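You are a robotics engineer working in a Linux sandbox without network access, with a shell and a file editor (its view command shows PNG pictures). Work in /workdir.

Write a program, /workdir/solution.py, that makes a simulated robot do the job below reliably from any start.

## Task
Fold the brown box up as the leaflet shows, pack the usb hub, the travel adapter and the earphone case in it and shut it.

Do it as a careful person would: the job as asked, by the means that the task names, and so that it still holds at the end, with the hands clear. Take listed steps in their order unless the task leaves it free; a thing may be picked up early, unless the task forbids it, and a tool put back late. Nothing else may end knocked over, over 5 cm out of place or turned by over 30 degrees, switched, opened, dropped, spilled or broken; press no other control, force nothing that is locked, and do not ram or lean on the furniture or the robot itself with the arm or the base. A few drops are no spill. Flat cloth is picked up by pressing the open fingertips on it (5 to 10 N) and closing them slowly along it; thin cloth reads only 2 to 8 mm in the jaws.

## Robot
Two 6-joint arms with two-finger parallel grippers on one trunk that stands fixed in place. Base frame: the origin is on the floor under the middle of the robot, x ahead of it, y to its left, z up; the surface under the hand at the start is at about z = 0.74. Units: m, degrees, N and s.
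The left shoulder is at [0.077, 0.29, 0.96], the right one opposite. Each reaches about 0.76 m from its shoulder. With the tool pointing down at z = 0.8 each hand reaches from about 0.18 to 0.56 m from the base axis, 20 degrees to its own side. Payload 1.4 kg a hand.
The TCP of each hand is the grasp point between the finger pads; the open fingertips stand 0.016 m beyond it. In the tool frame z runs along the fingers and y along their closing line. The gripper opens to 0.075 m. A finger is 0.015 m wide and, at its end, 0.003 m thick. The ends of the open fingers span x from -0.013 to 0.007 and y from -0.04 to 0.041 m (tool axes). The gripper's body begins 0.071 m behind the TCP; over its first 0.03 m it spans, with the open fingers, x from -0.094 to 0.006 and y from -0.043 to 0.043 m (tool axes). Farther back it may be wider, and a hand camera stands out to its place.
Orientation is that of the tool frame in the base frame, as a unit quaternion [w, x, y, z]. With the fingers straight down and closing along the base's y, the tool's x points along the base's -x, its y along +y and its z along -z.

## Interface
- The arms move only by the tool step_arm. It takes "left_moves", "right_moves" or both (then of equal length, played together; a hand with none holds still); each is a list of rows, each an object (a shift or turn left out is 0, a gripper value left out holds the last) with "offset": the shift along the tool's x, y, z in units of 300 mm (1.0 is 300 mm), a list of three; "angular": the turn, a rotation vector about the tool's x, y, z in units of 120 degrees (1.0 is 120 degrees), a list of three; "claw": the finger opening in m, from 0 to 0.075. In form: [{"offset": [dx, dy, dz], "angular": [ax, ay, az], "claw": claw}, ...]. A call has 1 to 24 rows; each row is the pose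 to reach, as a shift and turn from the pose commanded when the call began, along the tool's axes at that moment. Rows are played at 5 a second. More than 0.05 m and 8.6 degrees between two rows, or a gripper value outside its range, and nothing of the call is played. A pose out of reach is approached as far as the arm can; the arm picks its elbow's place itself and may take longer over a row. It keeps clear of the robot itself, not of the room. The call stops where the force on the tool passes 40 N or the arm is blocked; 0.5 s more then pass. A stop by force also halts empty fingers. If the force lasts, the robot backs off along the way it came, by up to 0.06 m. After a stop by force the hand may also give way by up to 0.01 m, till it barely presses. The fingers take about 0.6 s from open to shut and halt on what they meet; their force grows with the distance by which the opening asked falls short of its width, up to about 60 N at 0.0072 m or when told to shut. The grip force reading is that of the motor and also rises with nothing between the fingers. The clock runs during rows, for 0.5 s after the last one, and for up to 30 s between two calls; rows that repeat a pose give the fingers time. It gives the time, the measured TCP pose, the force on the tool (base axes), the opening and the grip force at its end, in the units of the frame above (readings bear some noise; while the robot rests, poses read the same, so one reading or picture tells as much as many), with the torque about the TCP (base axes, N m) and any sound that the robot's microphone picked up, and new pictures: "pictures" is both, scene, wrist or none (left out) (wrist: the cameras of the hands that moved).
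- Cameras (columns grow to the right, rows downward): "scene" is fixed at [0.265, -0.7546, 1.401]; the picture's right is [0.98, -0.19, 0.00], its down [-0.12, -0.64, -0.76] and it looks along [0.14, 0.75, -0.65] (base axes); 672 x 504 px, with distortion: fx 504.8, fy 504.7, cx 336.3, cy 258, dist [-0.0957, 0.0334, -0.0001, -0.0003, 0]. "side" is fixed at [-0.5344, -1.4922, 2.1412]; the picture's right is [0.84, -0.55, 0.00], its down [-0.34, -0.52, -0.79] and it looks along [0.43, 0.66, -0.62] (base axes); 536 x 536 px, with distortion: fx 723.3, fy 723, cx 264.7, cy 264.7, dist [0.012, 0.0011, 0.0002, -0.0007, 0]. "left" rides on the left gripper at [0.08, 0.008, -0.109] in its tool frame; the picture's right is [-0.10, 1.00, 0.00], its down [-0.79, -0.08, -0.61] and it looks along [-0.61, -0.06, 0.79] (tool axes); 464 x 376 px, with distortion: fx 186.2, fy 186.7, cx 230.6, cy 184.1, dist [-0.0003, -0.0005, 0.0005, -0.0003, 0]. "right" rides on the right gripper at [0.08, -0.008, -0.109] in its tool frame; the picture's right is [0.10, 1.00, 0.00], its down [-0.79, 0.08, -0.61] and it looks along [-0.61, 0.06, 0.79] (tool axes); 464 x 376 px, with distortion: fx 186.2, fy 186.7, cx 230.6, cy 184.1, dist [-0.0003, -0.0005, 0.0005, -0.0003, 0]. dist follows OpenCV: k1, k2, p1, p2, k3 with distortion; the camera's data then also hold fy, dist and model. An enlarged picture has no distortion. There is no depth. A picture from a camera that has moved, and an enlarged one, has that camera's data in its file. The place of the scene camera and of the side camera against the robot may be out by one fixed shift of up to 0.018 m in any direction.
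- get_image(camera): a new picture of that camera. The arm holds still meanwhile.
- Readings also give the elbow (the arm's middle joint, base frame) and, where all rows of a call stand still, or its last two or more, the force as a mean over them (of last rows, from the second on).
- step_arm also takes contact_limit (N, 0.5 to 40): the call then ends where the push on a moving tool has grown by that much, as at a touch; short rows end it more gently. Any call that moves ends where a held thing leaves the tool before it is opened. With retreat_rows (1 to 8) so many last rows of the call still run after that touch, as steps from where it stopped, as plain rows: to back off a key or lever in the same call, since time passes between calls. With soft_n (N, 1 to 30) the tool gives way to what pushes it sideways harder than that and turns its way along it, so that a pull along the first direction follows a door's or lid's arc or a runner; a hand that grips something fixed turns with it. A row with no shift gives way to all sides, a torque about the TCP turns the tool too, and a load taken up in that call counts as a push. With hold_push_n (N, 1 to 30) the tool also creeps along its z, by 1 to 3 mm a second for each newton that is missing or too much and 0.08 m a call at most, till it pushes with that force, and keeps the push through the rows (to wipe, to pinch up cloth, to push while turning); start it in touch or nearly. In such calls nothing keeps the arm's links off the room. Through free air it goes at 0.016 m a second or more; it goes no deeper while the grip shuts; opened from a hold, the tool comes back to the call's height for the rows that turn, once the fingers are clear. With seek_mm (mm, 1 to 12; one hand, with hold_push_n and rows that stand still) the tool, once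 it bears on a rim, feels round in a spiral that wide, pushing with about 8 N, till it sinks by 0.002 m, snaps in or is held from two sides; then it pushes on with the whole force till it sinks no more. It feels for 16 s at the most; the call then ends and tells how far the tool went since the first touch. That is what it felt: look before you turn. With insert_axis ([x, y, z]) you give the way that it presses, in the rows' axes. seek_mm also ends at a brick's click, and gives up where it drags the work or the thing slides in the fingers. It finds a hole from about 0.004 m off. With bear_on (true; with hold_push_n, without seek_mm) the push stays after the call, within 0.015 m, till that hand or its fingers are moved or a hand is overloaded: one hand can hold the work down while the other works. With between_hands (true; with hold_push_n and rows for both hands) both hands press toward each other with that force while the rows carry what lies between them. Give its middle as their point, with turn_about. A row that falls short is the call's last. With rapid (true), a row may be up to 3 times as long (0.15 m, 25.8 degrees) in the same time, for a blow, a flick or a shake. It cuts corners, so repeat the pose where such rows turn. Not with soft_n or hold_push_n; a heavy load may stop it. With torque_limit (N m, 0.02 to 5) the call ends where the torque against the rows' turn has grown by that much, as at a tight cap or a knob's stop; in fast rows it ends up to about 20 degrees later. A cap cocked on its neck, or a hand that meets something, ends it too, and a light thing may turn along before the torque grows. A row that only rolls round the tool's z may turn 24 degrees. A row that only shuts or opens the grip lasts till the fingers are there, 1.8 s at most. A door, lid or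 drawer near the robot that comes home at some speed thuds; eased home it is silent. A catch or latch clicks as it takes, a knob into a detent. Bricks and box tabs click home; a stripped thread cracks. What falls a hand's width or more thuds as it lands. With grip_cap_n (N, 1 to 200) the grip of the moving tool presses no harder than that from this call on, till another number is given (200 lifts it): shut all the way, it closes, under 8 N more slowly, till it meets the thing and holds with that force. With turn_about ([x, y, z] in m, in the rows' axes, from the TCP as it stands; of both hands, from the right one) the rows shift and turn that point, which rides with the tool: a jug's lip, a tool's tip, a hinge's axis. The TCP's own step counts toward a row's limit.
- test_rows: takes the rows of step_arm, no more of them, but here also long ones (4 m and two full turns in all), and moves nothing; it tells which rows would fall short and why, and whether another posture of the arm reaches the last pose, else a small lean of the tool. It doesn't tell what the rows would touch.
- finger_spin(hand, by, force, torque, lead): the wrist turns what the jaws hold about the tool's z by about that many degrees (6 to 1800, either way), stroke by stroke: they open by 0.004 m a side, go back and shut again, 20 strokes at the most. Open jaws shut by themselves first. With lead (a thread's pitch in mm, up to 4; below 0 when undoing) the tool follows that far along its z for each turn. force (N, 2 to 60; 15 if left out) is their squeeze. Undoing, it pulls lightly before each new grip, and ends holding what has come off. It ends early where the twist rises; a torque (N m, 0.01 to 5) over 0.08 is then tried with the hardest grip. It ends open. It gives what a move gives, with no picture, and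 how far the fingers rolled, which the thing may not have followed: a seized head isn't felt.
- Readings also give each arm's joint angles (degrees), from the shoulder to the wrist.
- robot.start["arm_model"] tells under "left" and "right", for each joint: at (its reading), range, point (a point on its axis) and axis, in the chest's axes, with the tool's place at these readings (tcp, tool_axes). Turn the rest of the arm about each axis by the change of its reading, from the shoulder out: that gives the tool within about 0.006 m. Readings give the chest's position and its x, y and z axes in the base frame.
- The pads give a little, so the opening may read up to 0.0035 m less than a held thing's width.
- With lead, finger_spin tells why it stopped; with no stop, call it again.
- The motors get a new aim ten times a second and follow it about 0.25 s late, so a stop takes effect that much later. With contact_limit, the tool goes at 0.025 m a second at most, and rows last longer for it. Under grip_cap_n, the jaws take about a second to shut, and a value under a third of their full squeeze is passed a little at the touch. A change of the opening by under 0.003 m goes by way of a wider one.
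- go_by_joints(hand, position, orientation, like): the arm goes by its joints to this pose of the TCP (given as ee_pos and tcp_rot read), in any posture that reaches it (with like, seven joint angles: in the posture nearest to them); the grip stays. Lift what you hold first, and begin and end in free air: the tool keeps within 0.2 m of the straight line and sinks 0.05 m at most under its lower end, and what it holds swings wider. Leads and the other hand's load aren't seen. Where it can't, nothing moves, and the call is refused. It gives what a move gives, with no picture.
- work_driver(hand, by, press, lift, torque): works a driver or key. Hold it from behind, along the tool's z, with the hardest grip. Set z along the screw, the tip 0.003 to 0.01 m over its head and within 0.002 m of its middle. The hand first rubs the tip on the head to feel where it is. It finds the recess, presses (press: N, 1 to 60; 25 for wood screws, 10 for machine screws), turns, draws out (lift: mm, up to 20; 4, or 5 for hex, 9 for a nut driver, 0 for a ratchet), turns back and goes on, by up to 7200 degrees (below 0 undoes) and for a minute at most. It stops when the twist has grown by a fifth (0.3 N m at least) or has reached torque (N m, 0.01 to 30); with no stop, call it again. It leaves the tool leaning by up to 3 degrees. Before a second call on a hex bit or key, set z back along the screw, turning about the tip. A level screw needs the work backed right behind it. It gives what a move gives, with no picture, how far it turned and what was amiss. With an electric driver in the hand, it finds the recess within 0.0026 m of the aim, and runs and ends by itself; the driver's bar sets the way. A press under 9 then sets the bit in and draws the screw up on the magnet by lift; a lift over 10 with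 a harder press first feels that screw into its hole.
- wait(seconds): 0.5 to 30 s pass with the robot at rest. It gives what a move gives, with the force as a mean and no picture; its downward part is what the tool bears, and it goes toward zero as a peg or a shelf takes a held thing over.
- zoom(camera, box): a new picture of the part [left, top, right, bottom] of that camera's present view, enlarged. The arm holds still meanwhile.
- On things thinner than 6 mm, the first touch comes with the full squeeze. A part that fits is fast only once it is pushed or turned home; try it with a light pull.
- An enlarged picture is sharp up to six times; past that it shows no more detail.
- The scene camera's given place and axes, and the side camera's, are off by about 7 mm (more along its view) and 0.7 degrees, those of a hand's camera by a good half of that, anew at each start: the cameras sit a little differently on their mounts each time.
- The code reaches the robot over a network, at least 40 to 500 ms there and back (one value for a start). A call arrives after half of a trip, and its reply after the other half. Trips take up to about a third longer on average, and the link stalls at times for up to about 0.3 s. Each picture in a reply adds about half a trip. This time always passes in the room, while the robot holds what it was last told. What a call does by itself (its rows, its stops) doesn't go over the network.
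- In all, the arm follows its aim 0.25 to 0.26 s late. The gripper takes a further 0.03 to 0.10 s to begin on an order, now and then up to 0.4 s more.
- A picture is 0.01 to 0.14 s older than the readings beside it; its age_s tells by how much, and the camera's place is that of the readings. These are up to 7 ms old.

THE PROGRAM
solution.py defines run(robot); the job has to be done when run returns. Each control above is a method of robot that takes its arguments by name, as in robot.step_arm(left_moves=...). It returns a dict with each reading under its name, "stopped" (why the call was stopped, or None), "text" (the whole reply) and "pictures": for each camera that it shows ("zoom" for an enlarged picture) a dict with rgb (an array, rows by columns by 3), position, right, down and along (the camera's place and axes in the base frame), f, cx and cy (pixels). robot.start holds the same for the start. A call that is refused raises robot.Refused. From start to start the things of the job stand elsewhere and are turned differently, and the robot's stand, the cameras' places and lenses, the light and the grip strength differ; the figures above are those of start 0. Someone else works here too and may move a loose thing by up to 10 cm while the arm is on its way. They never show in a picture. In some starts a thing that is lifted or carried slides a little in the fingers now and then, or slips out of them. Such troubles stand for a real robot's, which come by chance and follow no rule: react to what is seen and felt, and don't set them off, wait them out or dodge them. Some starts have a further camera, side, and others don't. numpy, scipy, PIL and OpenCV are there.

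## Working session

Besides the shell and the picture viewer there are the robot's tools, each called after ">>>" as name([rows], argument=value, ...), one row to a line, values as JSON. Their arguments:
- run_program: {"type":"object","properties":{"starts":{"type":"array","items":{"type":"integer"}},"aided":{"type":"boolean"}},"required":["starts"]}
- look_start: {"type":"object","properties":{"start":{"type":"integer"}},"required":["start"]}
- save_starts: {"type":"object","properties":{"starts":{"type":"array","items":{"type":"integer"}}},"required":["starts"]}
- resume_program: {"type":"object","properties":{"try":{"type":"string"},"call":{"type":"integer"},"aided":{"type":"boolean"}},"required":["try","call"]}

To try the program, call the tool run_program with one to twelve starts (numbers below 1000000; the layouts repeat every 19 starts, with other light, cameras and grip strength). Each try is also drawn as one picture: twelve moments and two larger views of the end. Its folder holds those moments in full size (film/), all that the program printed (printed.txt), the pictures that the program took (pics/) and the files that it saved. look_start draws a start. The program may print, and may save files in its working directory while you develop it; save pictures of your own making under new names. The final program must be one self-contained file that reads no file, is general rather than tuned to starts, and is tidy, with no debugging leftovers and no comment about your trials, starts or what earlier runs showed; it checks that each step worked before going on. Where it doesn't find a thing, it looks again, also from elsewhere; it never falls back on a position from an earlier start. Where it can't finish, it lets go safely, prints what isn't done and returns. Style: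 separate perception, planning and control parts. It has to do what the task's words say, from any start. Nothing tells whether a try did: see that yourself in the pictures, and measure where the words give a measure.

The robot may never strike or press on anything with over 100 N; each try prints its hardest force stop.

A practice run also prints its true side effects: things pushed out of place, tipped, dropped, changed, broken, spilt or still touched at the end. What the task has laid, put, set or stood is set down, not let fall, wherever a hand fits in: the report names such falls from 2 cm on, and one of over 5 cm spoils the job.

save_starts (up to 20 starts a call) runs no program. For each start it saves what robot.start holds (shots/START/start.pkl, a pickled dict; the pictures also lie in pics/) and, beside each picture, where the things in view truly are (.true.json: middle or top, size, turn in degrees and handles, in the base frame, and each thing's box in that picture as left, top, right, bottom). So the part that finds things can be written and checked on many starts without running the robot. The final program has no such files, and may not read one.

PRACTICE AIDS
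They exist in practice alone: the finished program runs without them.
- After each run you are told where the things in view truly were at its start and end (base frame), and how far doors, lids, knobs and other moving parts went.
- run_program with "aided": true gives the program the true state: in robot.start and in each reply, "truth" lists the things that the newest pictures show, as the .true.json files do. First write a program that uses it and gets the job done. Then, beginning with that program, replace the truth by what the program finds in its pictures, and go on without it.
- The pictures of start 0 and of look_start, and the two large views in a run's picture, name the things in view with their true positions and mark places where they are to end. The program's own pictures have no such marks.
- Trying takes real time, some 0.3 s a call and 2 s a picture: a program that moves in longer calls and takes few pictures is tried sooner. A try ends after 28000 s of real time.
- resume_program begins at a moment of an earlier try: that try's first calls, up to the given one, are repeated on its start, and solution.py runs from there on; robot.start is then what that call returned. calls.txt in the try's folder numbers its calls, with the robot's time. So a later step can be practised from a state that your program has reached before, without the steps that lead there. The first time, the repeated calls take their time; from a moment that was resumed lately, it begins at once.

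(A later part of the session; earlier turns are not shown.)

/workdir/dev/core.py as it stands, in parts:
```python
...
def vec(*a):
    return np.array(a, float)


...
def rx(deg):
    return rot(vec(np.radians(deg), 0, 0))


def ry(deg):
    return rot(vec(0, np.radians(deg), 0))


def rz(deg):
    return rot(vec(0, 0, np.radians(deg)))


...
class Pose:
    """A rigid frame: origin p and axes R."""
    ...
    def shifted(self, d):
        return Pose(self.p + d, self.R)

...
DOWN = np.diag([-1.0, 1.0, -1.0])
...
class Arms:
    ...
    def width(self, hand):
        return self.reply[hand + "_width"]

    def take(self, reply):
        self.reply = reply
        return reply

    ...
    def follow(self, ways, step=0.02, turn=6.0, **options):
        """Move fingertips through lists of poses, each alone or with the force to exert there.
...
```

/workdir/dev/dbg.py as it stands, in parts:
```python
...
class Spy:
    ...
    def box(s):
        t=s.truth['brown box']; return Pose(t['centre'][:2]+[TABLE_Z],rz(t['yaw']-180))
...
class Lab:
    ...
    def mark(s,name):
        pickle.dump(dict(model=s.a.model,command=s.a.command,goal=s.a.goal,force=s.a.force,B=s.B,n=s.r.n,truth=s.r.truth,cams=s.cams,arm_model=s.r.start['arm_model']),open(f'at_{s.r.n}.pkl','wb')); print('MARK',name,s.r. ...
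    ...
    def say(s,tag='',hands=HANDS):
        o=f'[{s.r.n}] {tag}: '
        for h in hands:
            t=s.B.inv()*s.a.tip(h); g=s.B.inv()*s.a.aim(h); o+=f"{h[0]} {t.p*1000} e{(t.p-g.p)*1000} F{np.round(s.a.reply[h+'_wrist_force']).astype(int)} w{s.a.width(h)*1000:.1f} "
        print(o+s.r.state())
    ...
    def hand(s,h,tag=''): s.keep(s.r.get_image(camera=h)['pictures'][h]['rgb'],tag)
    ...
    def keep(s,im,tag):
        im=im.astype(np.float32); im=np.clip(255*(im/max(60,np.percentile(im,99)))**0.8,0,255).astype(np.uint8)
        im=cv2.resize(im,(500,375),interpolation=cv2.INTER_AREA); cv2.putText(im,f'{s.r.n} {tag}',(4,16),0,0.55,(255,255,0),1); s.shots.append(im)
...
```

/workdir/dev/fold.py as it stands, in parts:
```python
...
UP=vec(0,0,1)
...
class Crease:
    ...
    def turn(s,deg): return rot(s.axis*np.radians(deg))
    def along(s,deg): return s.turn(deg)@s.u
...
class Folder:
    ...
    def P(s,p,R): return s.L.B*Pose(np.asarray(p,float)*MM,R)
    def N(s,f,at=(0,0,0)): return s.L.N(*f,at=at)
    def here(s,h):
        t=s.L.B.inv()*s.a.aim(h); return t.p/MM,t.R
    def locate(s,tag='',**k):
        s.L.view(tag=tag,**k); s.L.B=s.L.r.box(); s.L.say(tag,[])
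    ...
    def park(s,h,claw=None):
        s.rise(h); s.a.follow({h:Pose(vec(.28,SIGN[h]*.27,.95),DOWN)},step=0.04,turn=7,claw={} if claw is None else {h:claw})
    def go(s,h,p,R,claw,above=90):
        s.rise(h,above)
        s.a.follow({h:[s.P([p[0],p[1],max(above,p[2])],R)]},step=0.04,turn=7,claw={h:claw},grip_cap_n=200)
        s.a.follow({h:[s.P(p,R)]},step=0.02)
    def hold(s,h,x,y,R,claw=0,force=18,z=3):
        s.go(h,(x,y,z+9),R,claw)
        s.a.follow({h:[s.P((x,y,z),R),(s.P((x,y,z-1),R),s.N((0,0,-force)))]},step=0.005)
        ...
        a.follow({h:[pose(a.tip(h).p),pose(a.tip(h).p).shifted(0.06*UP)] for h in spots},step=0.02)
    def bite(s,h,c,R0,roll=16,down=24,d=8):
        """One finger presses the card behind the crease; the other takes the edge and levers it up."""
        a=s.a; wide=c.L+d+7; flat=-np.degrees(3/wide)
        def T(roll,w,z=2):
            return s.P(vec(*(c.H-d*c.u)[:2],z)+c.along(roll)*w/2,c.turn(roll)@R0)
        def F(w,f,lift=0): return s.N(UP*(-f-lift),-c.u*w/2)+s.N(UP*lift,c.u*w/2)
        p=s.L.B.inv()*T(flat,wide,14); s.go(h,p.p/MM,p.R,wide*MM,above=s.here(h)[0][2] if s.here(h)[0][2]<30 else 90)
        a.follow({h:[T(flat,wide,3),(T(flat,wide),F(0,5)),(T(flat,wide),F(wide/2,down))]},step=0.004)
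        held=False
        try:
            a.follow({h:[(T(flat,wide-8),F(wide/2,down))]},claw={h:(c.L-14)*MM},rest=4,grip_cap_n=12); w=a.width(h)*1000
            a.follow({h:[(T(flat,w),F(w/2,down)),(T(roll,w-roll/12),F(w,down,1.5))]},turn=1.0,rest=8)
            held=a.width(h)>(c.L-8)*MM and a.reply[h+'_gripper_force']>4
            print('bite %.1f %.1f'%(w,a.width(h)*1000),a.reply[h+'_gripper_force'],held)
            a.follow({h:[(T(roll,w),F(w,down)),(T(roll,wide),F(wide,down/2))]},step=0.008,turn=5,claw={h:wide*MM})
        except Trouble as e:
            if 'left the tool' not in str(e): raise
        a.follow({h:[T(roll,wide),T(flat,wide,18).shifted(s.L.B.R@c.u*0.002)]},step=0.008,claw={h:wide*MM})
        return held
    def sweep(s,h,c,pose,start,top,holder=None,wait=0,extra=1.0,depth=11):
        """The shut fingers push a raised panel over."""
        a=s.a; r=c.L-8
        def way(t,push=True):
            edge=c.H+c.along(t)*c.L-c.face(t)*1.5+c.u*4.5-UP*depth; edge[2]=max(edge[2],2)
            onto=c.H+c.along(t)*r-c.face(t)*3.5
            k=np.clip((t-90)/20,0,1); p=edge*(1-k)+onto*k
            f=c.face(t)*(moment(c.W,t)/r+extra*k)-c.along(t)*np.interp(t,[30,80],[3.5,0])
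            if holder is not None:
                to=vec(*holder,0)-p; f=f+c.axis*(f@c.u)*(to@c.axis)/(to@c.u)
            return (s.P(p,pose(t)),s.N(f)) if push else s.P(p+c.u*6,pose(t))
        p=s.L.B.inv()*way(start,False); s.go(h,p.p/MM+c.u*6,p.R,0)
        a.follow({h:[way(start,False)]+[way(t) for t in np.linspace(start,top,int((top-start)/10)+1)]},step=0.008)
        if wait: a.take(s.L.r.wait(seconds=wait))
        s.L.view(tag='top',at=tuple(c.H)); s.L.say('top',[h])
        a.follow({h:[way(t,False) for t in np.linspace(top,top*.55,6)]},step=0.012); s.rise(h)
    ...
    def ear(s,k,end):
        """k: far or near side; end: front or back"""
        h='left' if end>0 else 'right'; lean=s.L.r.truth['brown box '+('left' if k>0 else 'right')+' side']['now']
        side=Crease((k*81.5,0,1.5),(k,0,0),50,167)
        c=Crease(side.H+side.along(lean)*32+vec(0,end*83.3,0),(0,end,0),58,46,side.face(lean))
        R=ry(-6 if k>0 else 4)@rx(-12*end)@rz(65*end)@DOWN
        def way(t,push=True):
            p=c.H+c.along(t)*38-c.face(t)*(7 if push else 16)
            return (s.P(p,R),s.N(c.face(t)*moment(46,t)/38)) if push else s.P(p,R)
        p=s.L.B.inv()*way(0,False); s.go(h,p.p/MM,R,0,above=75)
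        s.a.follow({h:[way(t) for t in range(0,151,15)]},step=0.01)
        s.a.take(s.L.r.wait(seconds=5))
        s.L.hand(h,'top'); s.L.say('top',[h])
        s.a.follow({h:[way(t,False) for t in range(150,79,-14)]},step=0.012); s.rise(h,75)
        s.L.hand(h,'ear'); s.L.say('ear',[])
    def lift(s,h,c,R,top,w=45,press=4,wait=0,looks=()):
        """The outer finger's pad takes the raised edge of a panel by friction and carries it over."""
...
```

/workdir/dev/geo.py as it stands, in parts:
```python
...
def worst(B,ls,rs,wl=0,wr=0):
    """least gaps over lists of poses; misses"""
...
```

>>> resume_program(try="044_start0", call=101, aided=true)

```text
start 0: the program ran to its end; ended at 259 s after 14 calls; force stops 0; side effects: kit box is still touched; kit box right side is still touched; picture: runs/045_start0/film.png
truly, at the start (base frame, m): brown box middle [0.357, -0.037, 0.741], turned 174.0 degrees; usb hub middle [0.577, 0.141, 0.749], turned -31.0 degrees; brown box inside top [0.357, -0.039, 0.743], turned 174.0 degrees; travel adapter middle [0.551, -0.027, 0.754], turned 99.0 degrees; earphone case middle [0.551, -0.166, 0.752], turned 84.0 degrees; brown box right front ear middle [0.262, 0.085, 0.741], turned to -0.0 degrees (shut 90.0, open 0.0); brown box back wall middle [0.346, -0.149, 0.741], turned to -0.0 degrees (shut 90.0, open 0.0); brown box inner wall middle [0.374, 0.131, 0.741], turned to -0.0 degrees (shut 90.0, open 0.0); brown box wall top middle [0.371, 0.103, 0.741], turned to -0.0 degrees (shut 90.0, open 0.0); brown box right back ear middle [0.239, -0.138, 0.741], turned to 0.0 degrees (shut 90.0, open 0.0); brown box front wall middle [0.368, 0.074, 0.741], turned to -0.0 degrees (shut 90.0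, open 0.0); brown box lid middle [0.335, -0.256, 0.741], turned to 0.0 degrees (shut 90.0, open 0.0); brown box right lid wing middle [0.238, -0.249, 0.741], turned to 0.0 degrees (shut 90.0, open 0.0); brown box right side middle [0.25, -0.027, 0.741], turned to -0.0 degrees (shut 90.0, open 0.0); brown box left back ear middle [0.452, -0.159, 0.741], turned to 0.0 degrees (shut 90.0, open 0.0); brown box left lid wing middle [0.431, -0.269, 0.741], turned to 0.0 degrees (shut 90.0, open 0.0)
truly, at the end (base frame, m): brown box middle [0.394, 0.049, 0.741], turned 179.0 degrees; usb hub middle [0.577, 0.141, 0.749], turned -31.0 degrees; brown box inside top [0.394, 0.047, 0.743], turned 179.0 degrees; travel adapter middle [0.551, -0.027, 0.754], turned 99.0 degrees; earphone case middle [0.551, -0.166, 0.752], turned 84.0 degrees; brown box right side middle [0.295, 0.05, 0.76], turned to 45.2 degrees (shut 90.0, open 0.0); brown box right front ear middle [0.297, 0.163, 0.76], turned to 0.3 degrees (shut 90.0, open 0.0); brown box front wall middle [0.396, 0.161, 0.742], turned to 0.8 degrees (shut 90.0, open 0.0); brown box wall top middle [0.397, 0.19, 0.742], turned to 0.3 degrees (shut 90.0, open 0.0); brown box right back ear middle [0.293, -0.061, 0.76], turned to 0.3 degrees (shut 90.0, open 0.0); brown box inner wall middle [0.397, 0.218, 0.743], turned to -0.0 degrees (shut 90.0, open 0.0); brown box back wall middle [0.392, -0.064, 0.742], turned to 0.1 degrees (shut 90.0, open 0.0); brown box left side middle [0.48, 0.047, 0.767], turned to 79.8 degrees (shut 90.0, open 0.0); brown box left front ear middle [0.483, 0.16, 0.767], turned to -1.1 degrees (shut 90.0, open 0.0); brown box left back ear middle [0.479, -0.065, 0.766], turned to -1.2 degrees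 (shut 90.0, open 0.0); brown box right lid wing middle [0.294, -0.172, 0.742], turned to 0.2 degrees (shut 90.0, open 0.0)
truly, parts that move: brown box right front ear turns from 90 (shut) to 0 (open) degrees: -0 at the start, -0 to 0.4 on the way, 0.3 at the end; brown box back wall turns from 90 (shut) to 0 (open) degrees: -0 at the start, -0 to 0.3 on the way, 0.1 at the end; brown box inner wall turns from 90 (shut) to 0 (open) degrees: -0 at the start, -0 to -0 on the way, -0 at the end; brown box wall top turns from 90 (shut) to 0 (open) degrees: -0 at the start, -0 to 0.4 on the way, 0.3 at the end; brown box right back ear turns from 90 (shut) to 0 (open) degrees: 0 at the start, 0 to 0.3 on the way, 0.3 at the end; brown box front wall turns from 90 (shut) to 0 (open) degrees: -0 at the start, -0 to 0.8 on the way, 0.8 at the end; brown box lid turns from 90 (shut) to 0 (open) degrees: 0 at the start, -0.2 to 0 on the way, -0.2 at the end; brown box right lid wing turns from 90 (shut) to 0 (open) degrees: 0 at the start, 0 to 0.2 on the way, 0.2 at the end
,(10,20,28,36,44),name='right side')
    ~~~~~^^^^^^^^^^^^^^^^^^^^^^^^^^^^^^^^^^^^^^^^^^^^^^^^^^^^^^^^^^^^^^^^^^^^^^^^^^^^^^^^^^^^^^^^^^^
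  File "/workdir/dev/exp.py", line 16, in trial
    a.follow({h:[T(rolls[-1],wo),T(rolls[-1]/3,wo,8),T(flat,wo,30).shifted(s.L.B.R@c.u*0.002)]},step=0.008,claw={h:wo*MM})
    ~~~~~~~~^^^^^^^^^^^^^^^^^^^^^^^^^^^^^^^^^^^^^^^^^^^^^^^^^^^^^^^^^^^^^^^^^^^^^^^^^^^^^^^^^^^^^^^^^^^^^^^^^^^^^^^^^^^^^^
  File "/workdir/dev/core.py", line 302, in follow
    raise Trouble("a pose is out of the %s arm's reach (%d, %s, %s)" % (h, i, miss, np.degrees(q)))
core.Trouble: a pose is out of the left arm's reach (0, 0.010368168921843588, [ 35.3  64.9  65.4  85.1  66.4 -63.8])
```

View /workdir/pics/last.png

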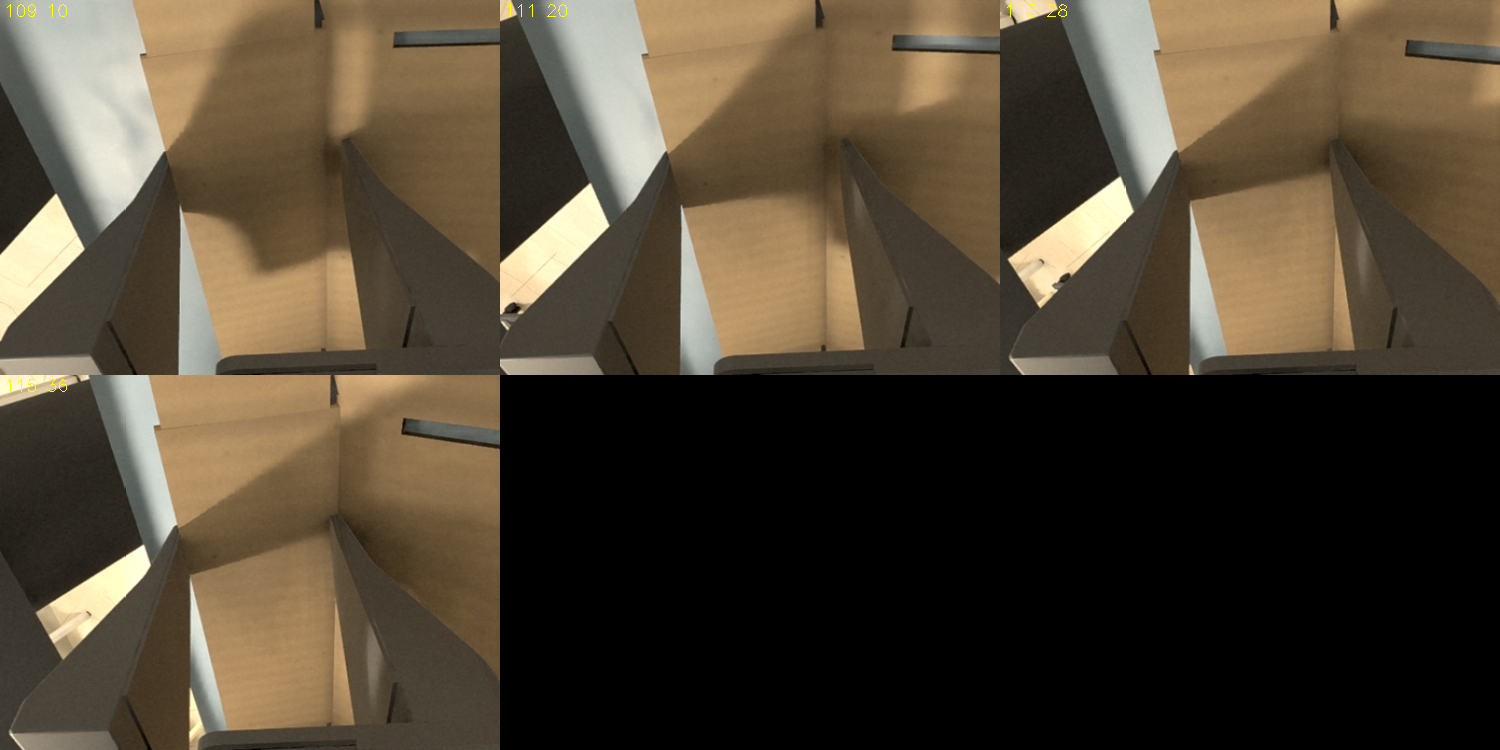

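```bash
cd /workdir/dev; cat > exp.py <<'E'
from fold import *
@guarded
def run(robot,keep):
    L=Lab(robot,resume='/workdir/runs/044_start0/at_101.pkl'); keep.append(L); a=L.a; F=Folder(L)
    k=-1; c=Crease((k*81.5,45,1.5),(k,0,0),50,167); R=ry(k*8)@rx(-10)@rz(-90)@DOWN
    F.bite('left',c,rz(-90)@DOWN,roll=32); L.hand('left'); L.B=L.r.box(); L.say('bitten',[])
    F.go('left',(k*125,55,50),R,0.045)
    F.hold('right',-k*50,-55,rx(35)@rz(90+20*k)@DOWN,force=22); L.mark('held')
    F.lift('left',c,R,132,press=6,looks=(30,50,80),wait=15)
    F.park('right'); F.locate('side'); L.mark('near')
    F.park('left')
    F.hold('right',0,-55,rx(30)@rz(90)@DOWN,claw=0.075); L.mark('held')
    F.ear(1,1); F.ear(-1,1); F.park('left'); F.park('right'); F.locate(); L.mark('front ears')
E
```

```text
(no output)
```

>>> resume_program(try="044_start0", call=101, aided=true)

```text
start 0: the program ran to its end; ended at 357 s after 49 calls; force stops 1, the hardest at 40 N; side effects: kit box is still touched; kit box right front ear is still touched; picture: runs/046_start0/film.png
truly, at the start (base frame, m): brown box middle [0.357, -0.037, 0.741], turned 174.0 degrees; usb hub middle [0.577, 0.141, 0.749], turned -31.0 degrees; brown box inside top [0.357, -0.039, 0.743], turned 174.0 degrees; travel adapter middle [0.551, -0.027, 0.754], turned 99.0 degrees; earphone case middle [0.551, -0.166, 0.752], turned 84.0 degrees; brown box right front ear middle [0.262, 0.085, 0.741], turned to -0.0 degrees (shut 90.0, open 0.0); brown box back wall middle [0.346, -0.149, 0.741], turned to -0.0 degrees (shut 90.0, open 0.0); brown box inner wall middle [0.374, 0.131, 0.741], turned to -0.0 degrees (shut 90.0, open 0.0); brown box wall top middle [0.371, 0.103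, 0.741], turned to -0.0 degrees (shut 90.0, open 0.0); brown box right back ear middle [0.239, -0.138, 0.741], turned to 0.0 degrees (shut 90.0, open 0.0); brown box front wall middle [0.368, 0.074, 0.741], turned to -0.0 degrees (shut 90.0, open 0.0); brown box lid middle [0.335, -0.256, 0.741], turned to 0.0 degrees (shut 90.0, open 0.0); brown box right lid wing middle [0.238, -0.249, 0.741], turned to 0.0 degrees (shut 90.0, open 0.0); brown box right side middle [0.25, -0.027, 0.741], turned to -0.0 degrees (shut 90.0, open 0.0); brown box left back ear middle [0.452, -0.159, 0.741], turned to 0.0 degrees (shut 90.0, open 0.0); brown box left lid wing middle [0.431, -0.269, 0.741], turned to 0.0 degrees (shut 90.0, open 0.0)
truly, at the end (base frame, m): brown box middle [0.397, 0.053, 0.741], turned 176.0 degrees; usb hub middle [0.577, 0.141, 0.749], turned -31.0 degrees; brown box inside top [0.397, 0.051, 0.743], turned 176.0 degrees; travel adapter middle [0.551, -0.027, 0.754], turned 99.0 degrees; earphone case middle [0.551, -0.166, 0.752], turned 84.0 degrees; brown box right front ear middle [0.297, 0.172, 0.742], turned to -0.1 degrees (shut 90.0, open 0.0); brown box back wall middle [0.389, -0.059, 0.742], turned to 0.1 degrees (shut 90.0, open 0.0); brown box left back ear middle [0.479, -0.065, 0.766], turned to -1.1 degrees (shut 90.0, open 0.0); brown box left side middle [0.486, 0.047, 0.766], turned to 72.8 degrees (shut 90.0, open 0.0); brown box right back ear middle [0.283, -0.052, 0.742], turned to 0.3 degrees (shut 90.0, open 0.0); brown box right side middle [0.29, 0.06, 0.742], turned to 0.4 degrees (shut 90.0, open 0.0); brown box front wall middle [0.404, 0.165, 0.742], turned to 0.2 degrees (shut 90.0, open 0.0); brown box wall top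 middle [0.406, 0.194, 0.742], turned to 0.3 degrees (shut 90.0, open 0.0); brown box inner wall middle [0.408, 0.222, 0.742], turned to -0.0 degrees (shut 90.0, open 0.0); brown box lid middle [0.382, -0.166, 0.742], turned to -0.1 degrees (shut 90.0, open 0.0); brown box left front ear middle [0.463, 0.133, 0.775], turned to 86.5 degrees (shut 90.0, open 0.0)
truly, parts that move: brown box right front ear turns from 90 (shut) to 0 (open) degrees: -0 at the start, -0.1 to 0.3 on the way, -0.1 at the end; brown box back wall turns from 90 (shut) to 0 (open) degrees: -0 at the start, -0 to 0.4 on the way, 0.1 at the end; brown box inner wall turns from 90 (shut) to 0 (open) degrees: -0 at the start, -0 to -0 on the way, -0 at the end; brown box wall top turns from 90 (shut) to 0 (open) degrees: -0 at the start, -0 to 0.4 on the way, 0.3 at the end; brown box right back ear turns from 90 (shut) to 0 (open) degrees: 0 at the start, 0 to 0.3 on the way, 0.3 at the end; brown box front wall turns from 90 (shut) to 0 (open) degrees: -0 at the start, -0 to 0.4 on the way, 0.2 at the end; brown box lid turns from 90 (shut) to 0 (open) degrees: 0 at the start, -0.4 to 0 on the way, -0.1 at the end; brown box right lid wing turns from 90 (shut) to 0 (open) degrees: 0 at the start, 0 to 0.2 on the way, 0.2 at the end
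bite 53.8 34.9 0.0 False
[110] bitten: box [0.391, 0.048, 0.741] -1 tilt 0 Rs=6 Ls=80 Lfe=-1 Lbe=-1
MARK held 116
[120] at edge: l [-107.4   45.4    3.2] e[1.8 0.4 0.1] F[-6  3  2] w45.4 box [0.391, 0.048, 0.741] -1 tilt 0 Rs=6 Ls=80 Lbe=-1
[122] 30: l [-104.3   49.1   10.2] e[-1.   4.1 -5.1] F[-5  1 -3] w45.4 box [0.393, 0.05, 0.741] -2 tilt 0 Rs=14 Ls=80 Lbe=-1
[124] 50: l [-98.4  54.1  19.5] e[-5.9  9.1 -9.5] F[-4  1 -6] w45.1 box [0.396, 0.052, 0.741] -4 tilt 0 Rs=24 Ls=80 Lbe=-1
[126] 80: l [-48.8  36.5  47.1] e[20.1 -8.5  5.7] F[-1  0  0] w44.9 box [0.396, 0.052, 0.741] -4 tilt 0 Rs=8 Ls=80 Lbe=-1
[129] 132: l [-3.9 38.5 38.6] e[29.7 -6.5  3.3] F[-1  1  0] w44.9 box [0.396, 0.052, 0.741] -4 tilt 0 Rs=8 Ls=80 Lfe=-1 Lbe=-1
[134] side: box [0.396, 0.052, 0.741] -4 tilt 0 Rs=8 Ls=80 Lfe=-1 Lbe=-1
MARK near 134
MARK held 138
[143] top: l [70.9 51.9 40.7] e[ 8.4 -2.   3.2] F[-2  1  1] w0.0 box [0.396, 0.052, 0.741] -4 tilt 0 Rs=8 Ls=72 Lfe=148 Lbe=-1
[146] ear: box [0.397, 0.052, 0.741] -4 tilt 0 Rs=8 Ls=73 Lfe=86 Lbe=-1
  MSG 149 stopped in row 7 (left hand): the force on the tool passed its limit at 40 N (the readings are from after the stop); the commanded pose is now the measured one
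e); s.go(h,p.p/MM,R,0,above=75)
                                ~~~~^^^^^^^^^^^^^^^^^^^^^^^
  File "/workdir/dev/fold.py", line 32, in go
    s.a.follow({h:[s.P(p,R)]},step=0.02)
    ~~~~~~~~~~^^^^^^^^^^^^^^^^^^^^^^^^^^
  File "/workdir/dev/core.py", line 305, in follow
    self.play({h: p[1:] for h, p in paths.items()}, forces, **options)
    ~~~~~~~~~^^^^^^^^^^^^^^^^^^^^^^^^^^^^^^^^^^^^^^^^^^^^^^^^^^^^^^^^^
  File "/workdir/dev/core.py", line 281, in play
    raise Trouble(reply["stopped"] or "a pose is out of reach")
core.Trouble: stopped in row 7 (left hand): the force on the tool passed its limit at 40 N (the readings are from after the stop); the commanded pose is now the measured one
```

View /workdir/pics/last.png

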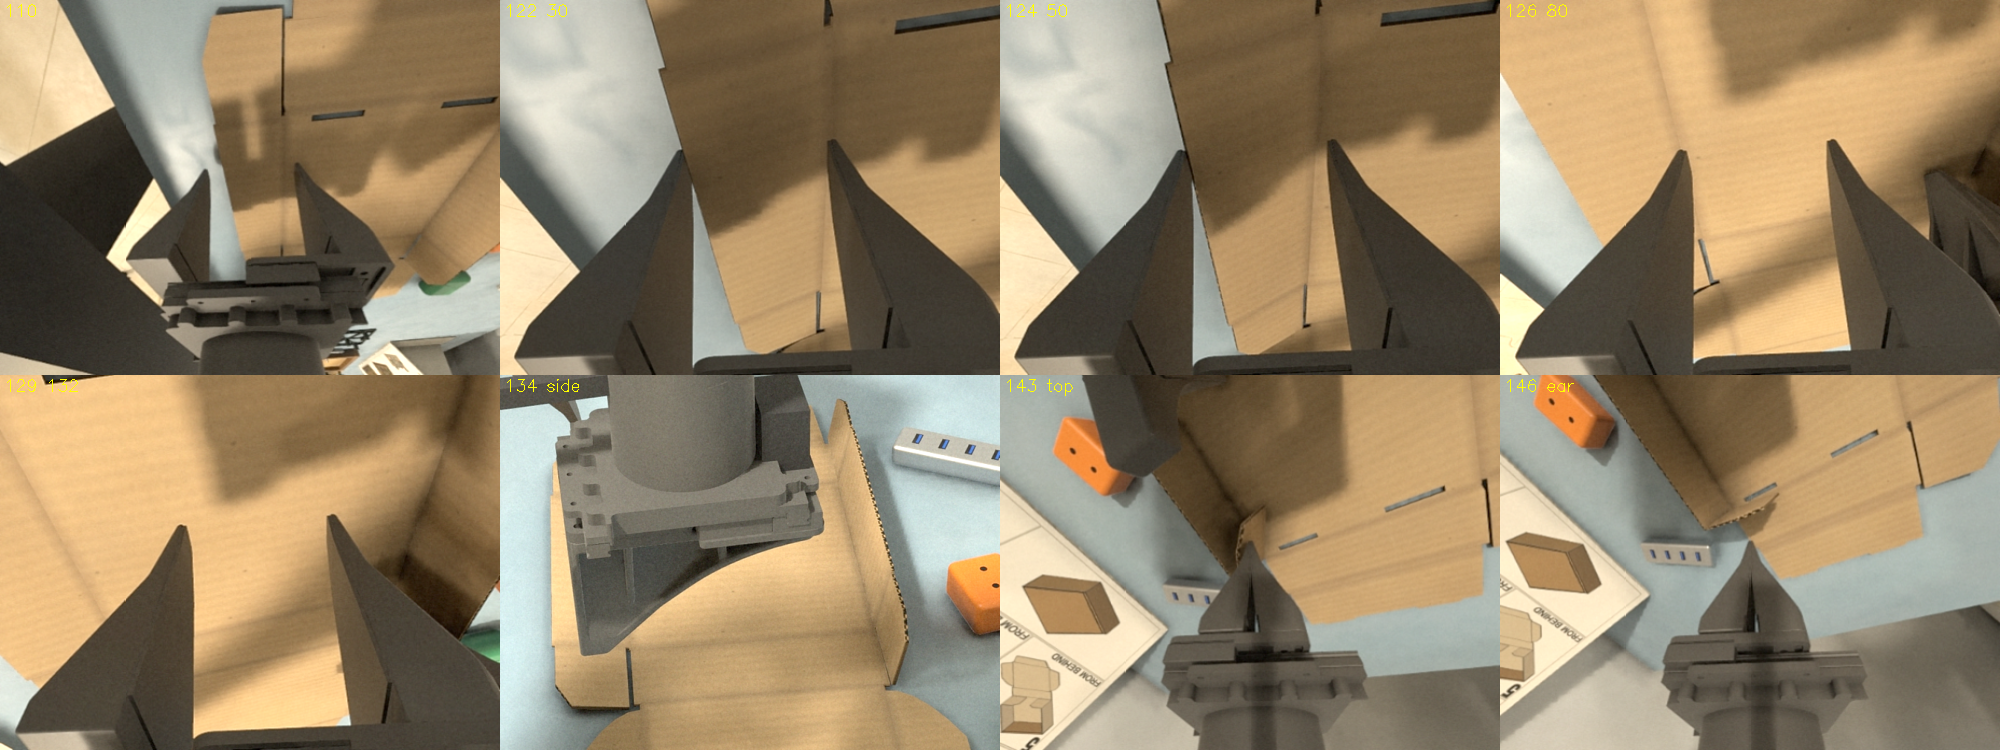

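```bash
cd /workdir/dev; cat > exp.py <<'E'
from fold import *
def trial(F,h,c,R0,d,cap,rolls,down=24,extra=True,shut=None,turn=1.0,name='right side'):
    s=F; a=s.a; L=s.L; wo=min(75,c.L+d+7); flat=-np.degrees(3/wo)
    def T(roll,w,z=2): return s.P(vec(*(c.H-d*c.u)[:2],z)+c.along(roll)*w/2,c.turn(roll)@R0)
    def W(w,f,lift=0): return s.N(UP*(-f-lift),-c.u*w/2)+s.N(UP*lift,c.u*w/2)
    p=s.L.B.inv()*T(flat,wo,18); s.go(h,p.p/MM,p.R,wo*MM,above=12); o=f'Y{c.H[1]:.0f} d{d} cap{cap} down{down} x{extra} shut{shut}: '
    a.follow({h:[T(flat,wo,3),(T(flat,wo),W(0,5)),(T(flat,wo),W(wo/2,down))]},step=0.004)
    def state():
        t=L.B.inv()*a.tip(h); i=t.p/MM-t.R[:,1]*np.sign(t.R[:,1]@c.u)*a.width(h)*500
        return 'r%.1f in%.1f,%.1f w%.1f g%.0f Fz%.0f'%(np.degrees(np.arcsin(t.R[:,2]@c.u)),i[0],i[2],a.width(h)*1000,a.reply[h+'_gripper_force'],a.reply[h+'_wrist_force'][2])
    try:
        a.follow({h:[(T(flat,wo-8),W(wo/2,down))]},claw={h:(c.L-14)*MM if shut is None else shut},rest=4,grip_cap_n=cap); w=a.width(h)*1000
        o+=state()+' | '
        if extra: a.follow({h:[(T(flat,w),W(w/2,down))]},rest=0); o+=state()+' | '
        for roll in rolls:
            k=roll/32 if extra else 1
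            a.follow({h:[(T(roll,w-roll/12),W(w/2+w/2*k,down,1.5*k))]},turn=turn,rest=0)
            o+=state()+' | '
            if a.reply[h+'_gripper_force']<1: break
        L.hand(h); o+='th%.1f'%L.r.truth['brown box '+name]['now']
        a.follow({h:[(T(roll,wo),W(wo,down/2))]},step=0.008,turn=5,claw={h:wo*MM})
    except Trouble as e: o+='LEFT'
    a.follow({h:[T(roll,wo),T(flat,wo,22).shifted(s.L.B.R@c.u*0.002)]},step=0.008,claw={h:wo*MM})
    L.B=L.r.box(); L.B.p[0]-=0.0005; print(o)
@guarded
def run(robot,keep):
    L=Lab(robot,resume='/workdir/runs/044_start0/at_101.pkl'); keep.append(L); a=L.a; F=Folder(L)
    k=-1; R=rz(-90)@DOWN
    F.go('left',(-100,50,60),R,0.075); C=lambda y:Crease((k*81.5,y,1.5),(k,0,0),50,167)
    trial(F,'left',C(45),R,8,12,(2,6,10,14))
    trial(F,'left',C(45),R,8,12,(14,))
    trial(F,'left',C(45),R,8,12,(14,),extra=False)
    trial(F,'left',C(45),R,8,20,(14,),shut=0)
    trial(F,'left',C(45),R,18,12,(12,),turn=2)
    trial(F,'left',C(45),R,8,12,(22,32))
E
```

```text
(no output)
```

>>> resume_program(try="044_start0", call=101, aided=true)

```text
start 0: the program ran to its end; ended at 321 s after 45 calls; force stops 1, the hardest at 40 N; side effects: kit box is still touched; picture: runs/047_start0/film.png
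truly, at the start (base frame, m): brown box middle [0.357, -0.037, 0.741], turned 174.0 degrees; usb hub middle [0.577, 0.141, 0.749], turned -31.0 degrees; brown box inside top [0.357, -0.039, 0.743], turned 174.0 degrees; travel adapter middle [0.551, -0.027, 0.754], turned 99.0 degrees; earphone case middle [0.551, -0.166, 0.752], turned 84.0 degrees; brown box right front ear middle [0.262, 0.085, 0.741], turned to -0.0 degrees (shut 90.0, open 0.0); brown box back wall middle [0.346, -0.149, 0.741], turned to -0.0 degrees (shut 90.0, open 0.0); brown box inner wall middle [0.374, 0.131, 0.741], turned to -0.0 degrees (shut 90.0, open 0.0); brown box wall top middle [0.371, 0.103, 0.741], turned to -0.0 degrees (shut 90.0, open 0.0); brown box right back ear middle [0.239, -0.138, 0.741], turned to 0.0 degrees (shut 90.0, open 0.0); brown box front wall middle [0.368, 0.074, 0.741], turned to -0.0 degrees (shut 90.0, open 0.0); brown box lid middle [0.335, -0.256, 0.741], turned to 0.0 degrees (shut 90.0, open 0.0); brown box right lid wing middle [0.238, -0.249, 0.741], turned to 0.0 degrees (shut 90.0, open 0.0); brown box right side middle [0.25, -0.027, 0.741], turned to -0.0 degrees (shut 90.0, open 0.0); brown box left back ear middle [0.452, -0.159, 0.741], turned to 0.0 degrees (shut 90.0, open 0.0); brown box left lid wing middle [0.431, -0.269, 0.741], turned to 0.0 degrees (shut 90.0, open 0.0)
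truly, at the end (base frame, m): brown box middle [0.385, 0.05, 0.741], turned 179.0 degrees; usb hub middle [0.577, 0.141, 0.749], turned -31.0 degrees; brown box inside top [0.385, 0.048, 0.743], turned 179.0 degrees; travel adapter middle [0.551, -0.027, 0.754], turned 99.0 degrees; earphone case middle [0.551, -0.166, 0.752], turned 84.0 degrees; brown box right side middle [0.278, 0.051, 0.746], turned to 9.2 degrees (shut 90.0, open 0.0); brown box right front ear middle [0.28, 0.163, 0.746], turned to 0.3 degrees (shut 90.0, open 0.0); brown box front wall middle [0.386, 0.162, 0.742], turned to 0.1 degrees (shut 90.0, open 0.0); brown box wall top middle [0.387, 0.191, 0.742], turned to 0.3 degrees (shut 90.0, open 0.0); brown box right back ear middle [0.278, -0.061, 0.746], turned to 0.2 degrees (shut 90.0, open 0.0); brown box inner wall middle [0.387, 0.219, 0.742], turned to -0.0 degrees (shut 90.0, open 0.0); brown box back wall middle [0.384, -0.062, 0.742], turned to 0.0 degrees (shut 90.0, open 0.0); brown box left side middle [0.471, 0.049, 0.767], turned to 79.8 degrees (shut 90.0, open 0.0); brown box left front ear middle [0.473, 0.162, 0.767], turned to -1.1 degrees (shut 90.0, open 0.0); brown box left back ear middle [0.471, -0.063, 0.766], turned to -1.1 degrees (shut 90.0, open 0.0); brown box lid flap middle [0.382, -0.272, 0.742], turned to 0.3 degrees (shut 90.0, open 0.0)
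truly, parts that move: brown box right front ear turns from 90 (shut) to 0 (open) degrees: -0 at the start, -0 to 0.3 on the way, 0.3 at the end; brown box back wall turns from 90 (shut) to 0 (open) degrees: -0 at the start, -0 to 0.2 on the way, 0 at the end; brown box inner wall turns from 90 (shut) to 0 (open) degrees: -0 at the start, -0 to -0 on the way, -0 at the end; brown box wall top turns from 90 (shut) to 0 (open) degrees: -0 at the start, -0 to 0.4 on the way, 0.3 at the end; brown box right back ear turns from 90 (shut) to 0 (open) degrees: 0 at the start, 0 to 0.3 on the way, 0.2 at the end; brown box front wall turns from 90 (shut) to 0 (open) degrees: -0 at the start, -0 to 0.2 on the way, 0.1 at the end; brown box lid turns from 90 (shut) to 0 (open) degrees: 0 at the start, 0 to 0 on the way, 0 at the end; brown box right lid wing turns from 90 (shut) to 0 (open) degrees: 0 at the start, 0 to 0.2 on the way, 0.2 at the end
Y45 d8 cap12 down24 xTrue shutNone: r-1.8 in-78.7,-0.5 w54.6 g10 Fz23 | r-1.7 in-78.6,-0.5 w54.6 g9 Fz24 | r2.7 in-78.4,-0.3 w54.6 g8 Fz24 | r7.4 in-80.9,0.5 w51.2 g14 Fz25 | r11.6 in-83.8,0.1 w48.1 g9 Fz24 | r15.4 in-83.9,0.4 w47.9 g8 Fz24 | th25.1
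Y45 d8 cap12 down24 xTrue shutNone: r-1.9 in-79.7,-0.3 w52.9 g9 Fz24 | r-1.9 in-79.5,-0.3 w52.9 g9 Fz23 | r15.1 in-81.6,0.2 w48.5 g11 Fz24 | th24.0
Y45 d8 cap12 down24 xFalse shutNone: r-1.9 in-80.0,-0.5 w52.9 g16 Fz25 | r15.4 in-78.8,0.1 w52.1 g10 Fz24 | th27.2
Y45 d8 cap20 down24 xTrue shut0: r-1.9 in-78.2,-0.3 w54.6 g17 Fz24 | r-1.9 in-78.0,-0.4 w54.6 g17 Fz24 | r15.6 in-82.8,0.3 w48.1 g16 Fz24 | th27.0
  MSG 145 stopped in row 2 (left hand): the force on the tool passed its limit at 40 N (the readings are from after the stop); the commanded pose is now the measured one
Traceback (most recent call last):
  File "/workdir/dev/dbg.py", line 66, in run
    try: f(robot,box)
         ~^^^^^^^^^^^
  File "/workdir/dev/exp.py", line 34, in run
    trial(F,'left',C(45),R,18,12,(12,),turn=2)
    ~~~~~^^^^^^^^^^^^^^^^^^^^^^^^^^^^^^^^^^^^^
  File "/workdir/dev/exp.py", line 23, in trial
    a.follow({h:[T(roll,wo),T(flat,wo,22).shifted(s.L.B.R@c.u*0.002)]},step=0.008,claw={h:wo*MM})
                   ^^^^
UnboundLocalError: cannot access local variable 'roll' where it is not associated with a value
```

```bash
cd /workdir/dev; python3 - <<'E'
s=open('fold.py').read()
i=s.index("    def bite("); j=s.index("    def sweep(")
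s=s[:i]+'''    def bite(s,h,c,R0,roll=32,down=24,d=12,cap=9,inward=4):
        """One finger presses the card behind the crease; the other takes the edge and levers it up."""
        a=s.a; wide=min(75,c.L+d+7); flat=-np.degrees(3/wide)
        def T(roll,w,z=2):
            return s.P(vec(*(c.H-d*c.u)[:2],z)+c.along(roll)*w/2,c.turn(roll)@R0)
        def F(t,w,f,share=0,push=0): return s.N(-UP*f*(1-share)-c.u*push,-c.along(t)*w/2)+s.N(-UP*f*share,c.along(t)*w/2)
        def state():
            t=s.L.B.inv()*a.tip(h); i=t.p/MM-t.R[:,1]*np.sign(t.R[:,1]@c.u)*a.width(h)*500
            return 'r%.1f in%.1f w%.1f g%.0f | '%(np.degrees(np.arcsin(t.R[:,2]@c.u)),(c.H-i)@c.u,a.width(h)*1000,a.reply[h+'_gripper_force'])
        p=s.L.B.inv()*T(flat,wide,20); s.go(h,p.p/MM,p.R,wide*MM,above=s.here(h)[0][2] if s.here(h)[0][2]<30 else 90)
        a.follow({h:[T(flat,wide,3),(T(flat,wide),F(0,wide,5,.5)),(T(flat,wide),F(0,wide,down,.25))]},step=0.004)
        held=False; o='bite '
        try:
            a.follow({h:[(T(flat,wide-8),F(0,wide,down,.25,inward))]},claw={h:(c.L-14)*MM},rest=6,grip_cap_n=cap); w=a.width(h)*1000; o+=state()
            t0=None
            for t in (3,roll/2,roll):
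                a.follow({h:[(T(u,w-u/12),F(u,w,down,-0.06,inward)) for u in ([t] if t0 is None else np.linspace(t0,t,5)[1:])]},turn=1.3,rest=0); o+=state(); t0=t
                held=a.width(h)>(c.L-5)*MM and a.reply[h+'_gripper_force']>2
                if not held: break
            if held: a.take(s.L.r.wait(seconds=2))
            a.follow({h:[(T(t,w),F(t,w,down)),(T(t,wide),F(t,wide,down/2))]},step=0.008,turn=5,claw={h:wide*MM})
        except Trouble as e:
            if 'left the tool' not in str(e): raise
        print(o,held)
        a.follow({h:[T(t,wide),T(flat,wide,24).shifted(s.L.B.R@c.u*0.002)]},step=0.008,claw={h:wide*MM})
        return held
'''+s[j:]
open('fold.py','w').write(s)
E
cat > exp.py <<'E'
from fold import *
@guarded
def run(robot,keep):
    L=Lab(robot,resume='/workdir/runs/034_start0/at_56.pkl'); keep.append(L); a=L.a; F=Folder(L)
    k=-1; c=Crease((k*81.5,45,1.5),(k,0,0),50,167); R=ry(k*8)@rx(-10)@rz(-90)@DOWN
    for i in range(4):
        ok=F.bite('left',c,rz(-90)@DOWN); L.hand('left'); L.B=L.r.box(); L.say('bitten',[])
        if ok: break
    L.mark('bitten')
    F.go('left',(k*125,55,50),R,0.045)
    F.hold('right',-k*50,-55,rx(35)@rz(90+20*k)@DOWN,force=22); L.mark('held')
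    F.lift('left',c,R,132,press=4,looks=(30,50,80),wait=15)
    F.park('right'); F.locate('side'); L.mark('near')
E
```

```text
(no output)
```

>>> resume_program(try="034_start0", call=56, aided=true)

```text
start 0: the program ran to its end; ended at 245 s after 46 calls; force stops 0; side effects: none; picture: runs/048_start0/film.png
truly, at the start (base frame, m): brown box middle [0.357, -0.037, 0.741], turned 174.0 degrees; usb hub middle [0.577, 0.141, 0.749], turned -31.0 degrees; brown box inside top [0.357, -0.039, 0.743], turned 174.0 degrees; travel adapter middle [0.551, -0.027, 0.754], turned 99.0 degrees; earphone case middle [0.551, -0.166, 0.752], turned 84.0 degrees; brown box right front ear middle [0.262, 0.085, 0.741], turned to -0.0 degrees (shut 90.0, open 0.0); brown box back wall middle [0.346, -0.149, 0.741], turned to -0.0 degrees (shut 90.0, open 0.0); brown box inner wall middle [0.374, 0.131, 0.741], turned to -0.0 degrees (shut 90.0, open 0.0); brown box wall top middle [0.371, 0.103, 0.741], turned to -0.0 degrees (shut 90.0, open 0.0); brown box right back ear middle [0.239, -0.138, 0.741], turned to 0.0 degrees (shut 90.0, open 0.0); brown box front wall middle [0.368, 0.074, 0.741], turned to -0.0 degrees (shut 90.0, open 0.0); brown box lid middle [0.335, -0.256, 0.741], turned to 0.0 degrees (shut 90.0, open 0.0); brown box right lid wing middle [0.238, -0.249, 0.741], turned to 0.0 degrees (shut 90.0, open 0.0); brown box right side middle [0.25, -0.027, 0.741], turned to -0.0 degrees (shut 90.0, open 0.0); brown box left back ear middle [0.452, -0.159, 0.741], turned to 0.0 degrees (shut 90.0, open 0.0); brown box left lid wing middle [0.431, -0.269, 0.741], turned to 0.0 degrees (shut 90.0, open 0.0)
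truly, at the end (base frame, m): brown box middle [0.397, 0.051, 0.741], turned 179.0 degrees; usb hub middle [0.577, 0.141, 0.749], turned -31.0 degrees; brown box inside top [0.397, 0.049, 0.743], turned 179.0 degrees; travel adapter middle [0.551, -0.027, 0.754], turned 99.0 degrees; earphone case middle [0.551, -0.166, 0.752], turned 84.0 degrees; brown box right side middle [0.311, 0.053, 0.767], turned to 79.2 degrees (shut 90.0, open 0.0); brown box right front ear middle [0.313, 0.166, 0.767], turned to -0.1 degrees (shut 90.0, open 0.0); brown box front wall middle [0.4, 0.163, 0.742], turned to 0.1 degrees (shut 90.0, open 0.0); brown box wall top middle [0.4, 0.192, 0.742], turned to 0.4 degrees (shut 90.0, open 0.0); brown box right back ear middle [0.308, -0.058, 0.766], turned to -0.5 degrees (shut 90.0, open 0.0); brown box inner wall middle [0.401, 0.221, 0.742], turned to -0.0 degrees (shut 90.0, open 0.0); brown box left side middle [0.483, 0.049, 0.767], turned to 79.9 degrees (shut 90.0, open 0.0); brown box left front ear middle [0.486, 0.161, 0.767], turned to -1.1 degrees (shut 90.0, open 0.0); brown box back wall middle [0.394, -0.061, 0.742], turned to 0.3 degrees (shut 90.0, open 0.0); brown box left back ear middle [0.481, -0.063, 0.766], turned to -1.2 degrees (shut 90.0, open 0.0); brown box right lid wing middle [0.294, -0.169, 0.742], turned to 0.2 degrees (shut 90.0, open 0.0)
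truly, parts that move: brown box right front ear turns from 90 (shut) to 0 (open) degrees: -0 at the start, -0.1 to 0.1 on the way, -0.1 at the end; brown box back wall turns from 90 (shut) to 0 (open) degrees: -0 at the start, -0 to 0.4 on the way, 0.3 at the end; brown box inner wall turns from 90 (shut) to 0 (open) degrees: -0 at the start, -0 to -0 on the way, -0 at the end; brown box wall top turns from 90 (shut) to 0 (open) degrees: -0 at the start, -0 to 0.4 on the way, 0.4 at the end; brown box right back ear turns from 90 (shut) to 0 (open) degrees: 0 at the start, -0.5 to 0.3 on the way, -0.5 at the end; brown box front wall turns from 90 (shut) to 0 (open) degrees: -0 at the start, -0 to 0.1 on the way, 0.1 at the end; brown box lid turns from 90 (shut) to 0 (open) degrees: 0 at the start, -0.4 to 0 on the way, -0.4 at the end; brown box right lid wing turns from 90 (shut) to 0 (open) degrees: 0 at the start, 0 to 0.2 on the way, 0.2 at the end
bite r-2.3 in9.8 w59.6 g13 | r3.3 in9.6 w59.4 g12 | r16.1 in10.9 w58.4 g6 | r31.2 in8.4 w36.3 g0 |  False
[67] bitten: box [0.394, 0.048, 0.741] 0 tilt 0 Rs=14 Ls=80 Lfe=-1 Lbe=-1
bite r-1.8 in8.1 w56.9 g12 | r3.9 in8.4 w56.7 g10 | r16.8 in9.5 w55.0 g9 | r32.0 in9.2 w52.3 g9 |  True
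[78] bitten: box [0.394, 0.048, 0.741] 0 tilt 0 Rs=28 Ls=80 Lfe=-1 Lbe=-1
MARK bitten 78
MARK held 84
[88] at edge: l [-103.8   43.5    4.6] e[ 5.4 -1.5  1.5] F[-4  1  2] w45.6 box [0.394, 0.048, 0.741] 0 tilt 0 Rs=22 Ls=80 Lbe=-1
[90] 30: l [-98.3  43.6  15.4] e[ 5.  -1.4  0. ] F[-4  1 -2] w45.6 box [0.394, 0.048, 0.741] 0 tilt 0 Rs=37 Ls=80 Lbe=-1
[92] 50: l [-87.9  44.3  26.2] e[ 4.6 -0.7 -2.8] F[-2 -1 -4] w45.6 box [0.394, 0.049, 0.741] 0 tilt 0 Rs=53 Ls=80 Lbe=-1
[94] 80: l [-73.4  48.3  38.6] e[-4.4  3.3 -2.8] F[-5  2 -1] w45.6 box [0.396, 0.051, 0.741] -1 tilt 0 Rs=69 Ls=80 Lbe=-1
[97] 132: l [-28.4  46.7  33.6] e[ 5.2  1.7 -1.8] F[-5  2  2] w45.6 box [0.397, 0.051, 0.741] -1 tilt 0 Rs=134 Ls=80 Lfe=-1 Rbe=-0 Lbe=-1
[102] side: box [0.397, 0.051, 0.741] -1 tilt 0 Rs=79 Ls=80 Lfe=-1 Rbe=-0 Lbe=-1
MARK near 102
```

```bash
cd /workdir/dev; cat > t.py <<'E'
from geo import *
B=Pose(vec(.397,.05,.74),rz(0))
for end in (1,-1):
  for k in (1,-1):
    for hy,hl,hyaw in ((55,30,90),(55,40,90),(65,35,90)):
      R=ry(-6 if k>0 else 4)@rx(-12*end)@rz(65*end)@DOWN
      ps=[]
      for t in (0,45,90,120,150):
        t=np.radians(t); ps.append((k*(86-38*np.sin(t)+7*np.cos(t)),end*(83+38*np.cos(t)+7*np.sin(t)),22,R))
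      H=[(0,-end*hy,2,rx(hl*end)@rz(hyaw*end)@DOWN)]
      print(end,k,hy,hl,worst(B,ps,H,wr=.075) if end>0 else worst(B,H,ps,wl=.075))
E
python3 t.py
python3 - <<'E'
s=open('/workdir/dev/fold.py').read()
s=s.replace("side.along(lean)*32","side.along(lean)*24")
open('/workdir/dev/fold.py','w').write(s)
E
cat > exp.py <<'E'
from fold import *
@guarded
def run(robot,keep):
    L=Lab(robot,resume='/workdir/runs/048_start0/at_102.pkl'); keep.append(L); a=L.a; F=Folder(L)
    F.park('left')
    F.hold('right',0,-55,rx(30)@rz(90)@DOWN,claw=0.075); L.mark('held')
    F.ear(1,1); F.ear(-1,1); F.park('left'); F.park('right'); F.locate(); L.mark('front ears')
    F.hold('left',0,55,rx(-35)@rz(-90)@DOWN,claw=0.075); L.mark('held')
    F.ear(1,-1); F.ear(-1,-1); F.park('right'); F.park('left'); F.locate(); L.mark('back ears')
E
```

```text
1 1 55 30 [ 33  23 205 132]
1 1 55 40 [ 42  48 205 132]
1 1 65 35 [ 44  45 205 132]
1 -1 55 30 [ 48  67  78 132]
1 -1 55 40 [ 50  64  78 132]
1 -1 65 35 [ 53  68  78 132]
-1 1 55 30 [ 40  23 132 205]
-1 1 55 40 [ 42  48 132 205]
-1 1 65 35 [ 44  45 132 205]
-1 -1 55 30 [ 48  67 132  78]
-1 -1 55 40 [ 50  64 132  78]
-1 -1 65 35 [ 53  68 132  78]
```

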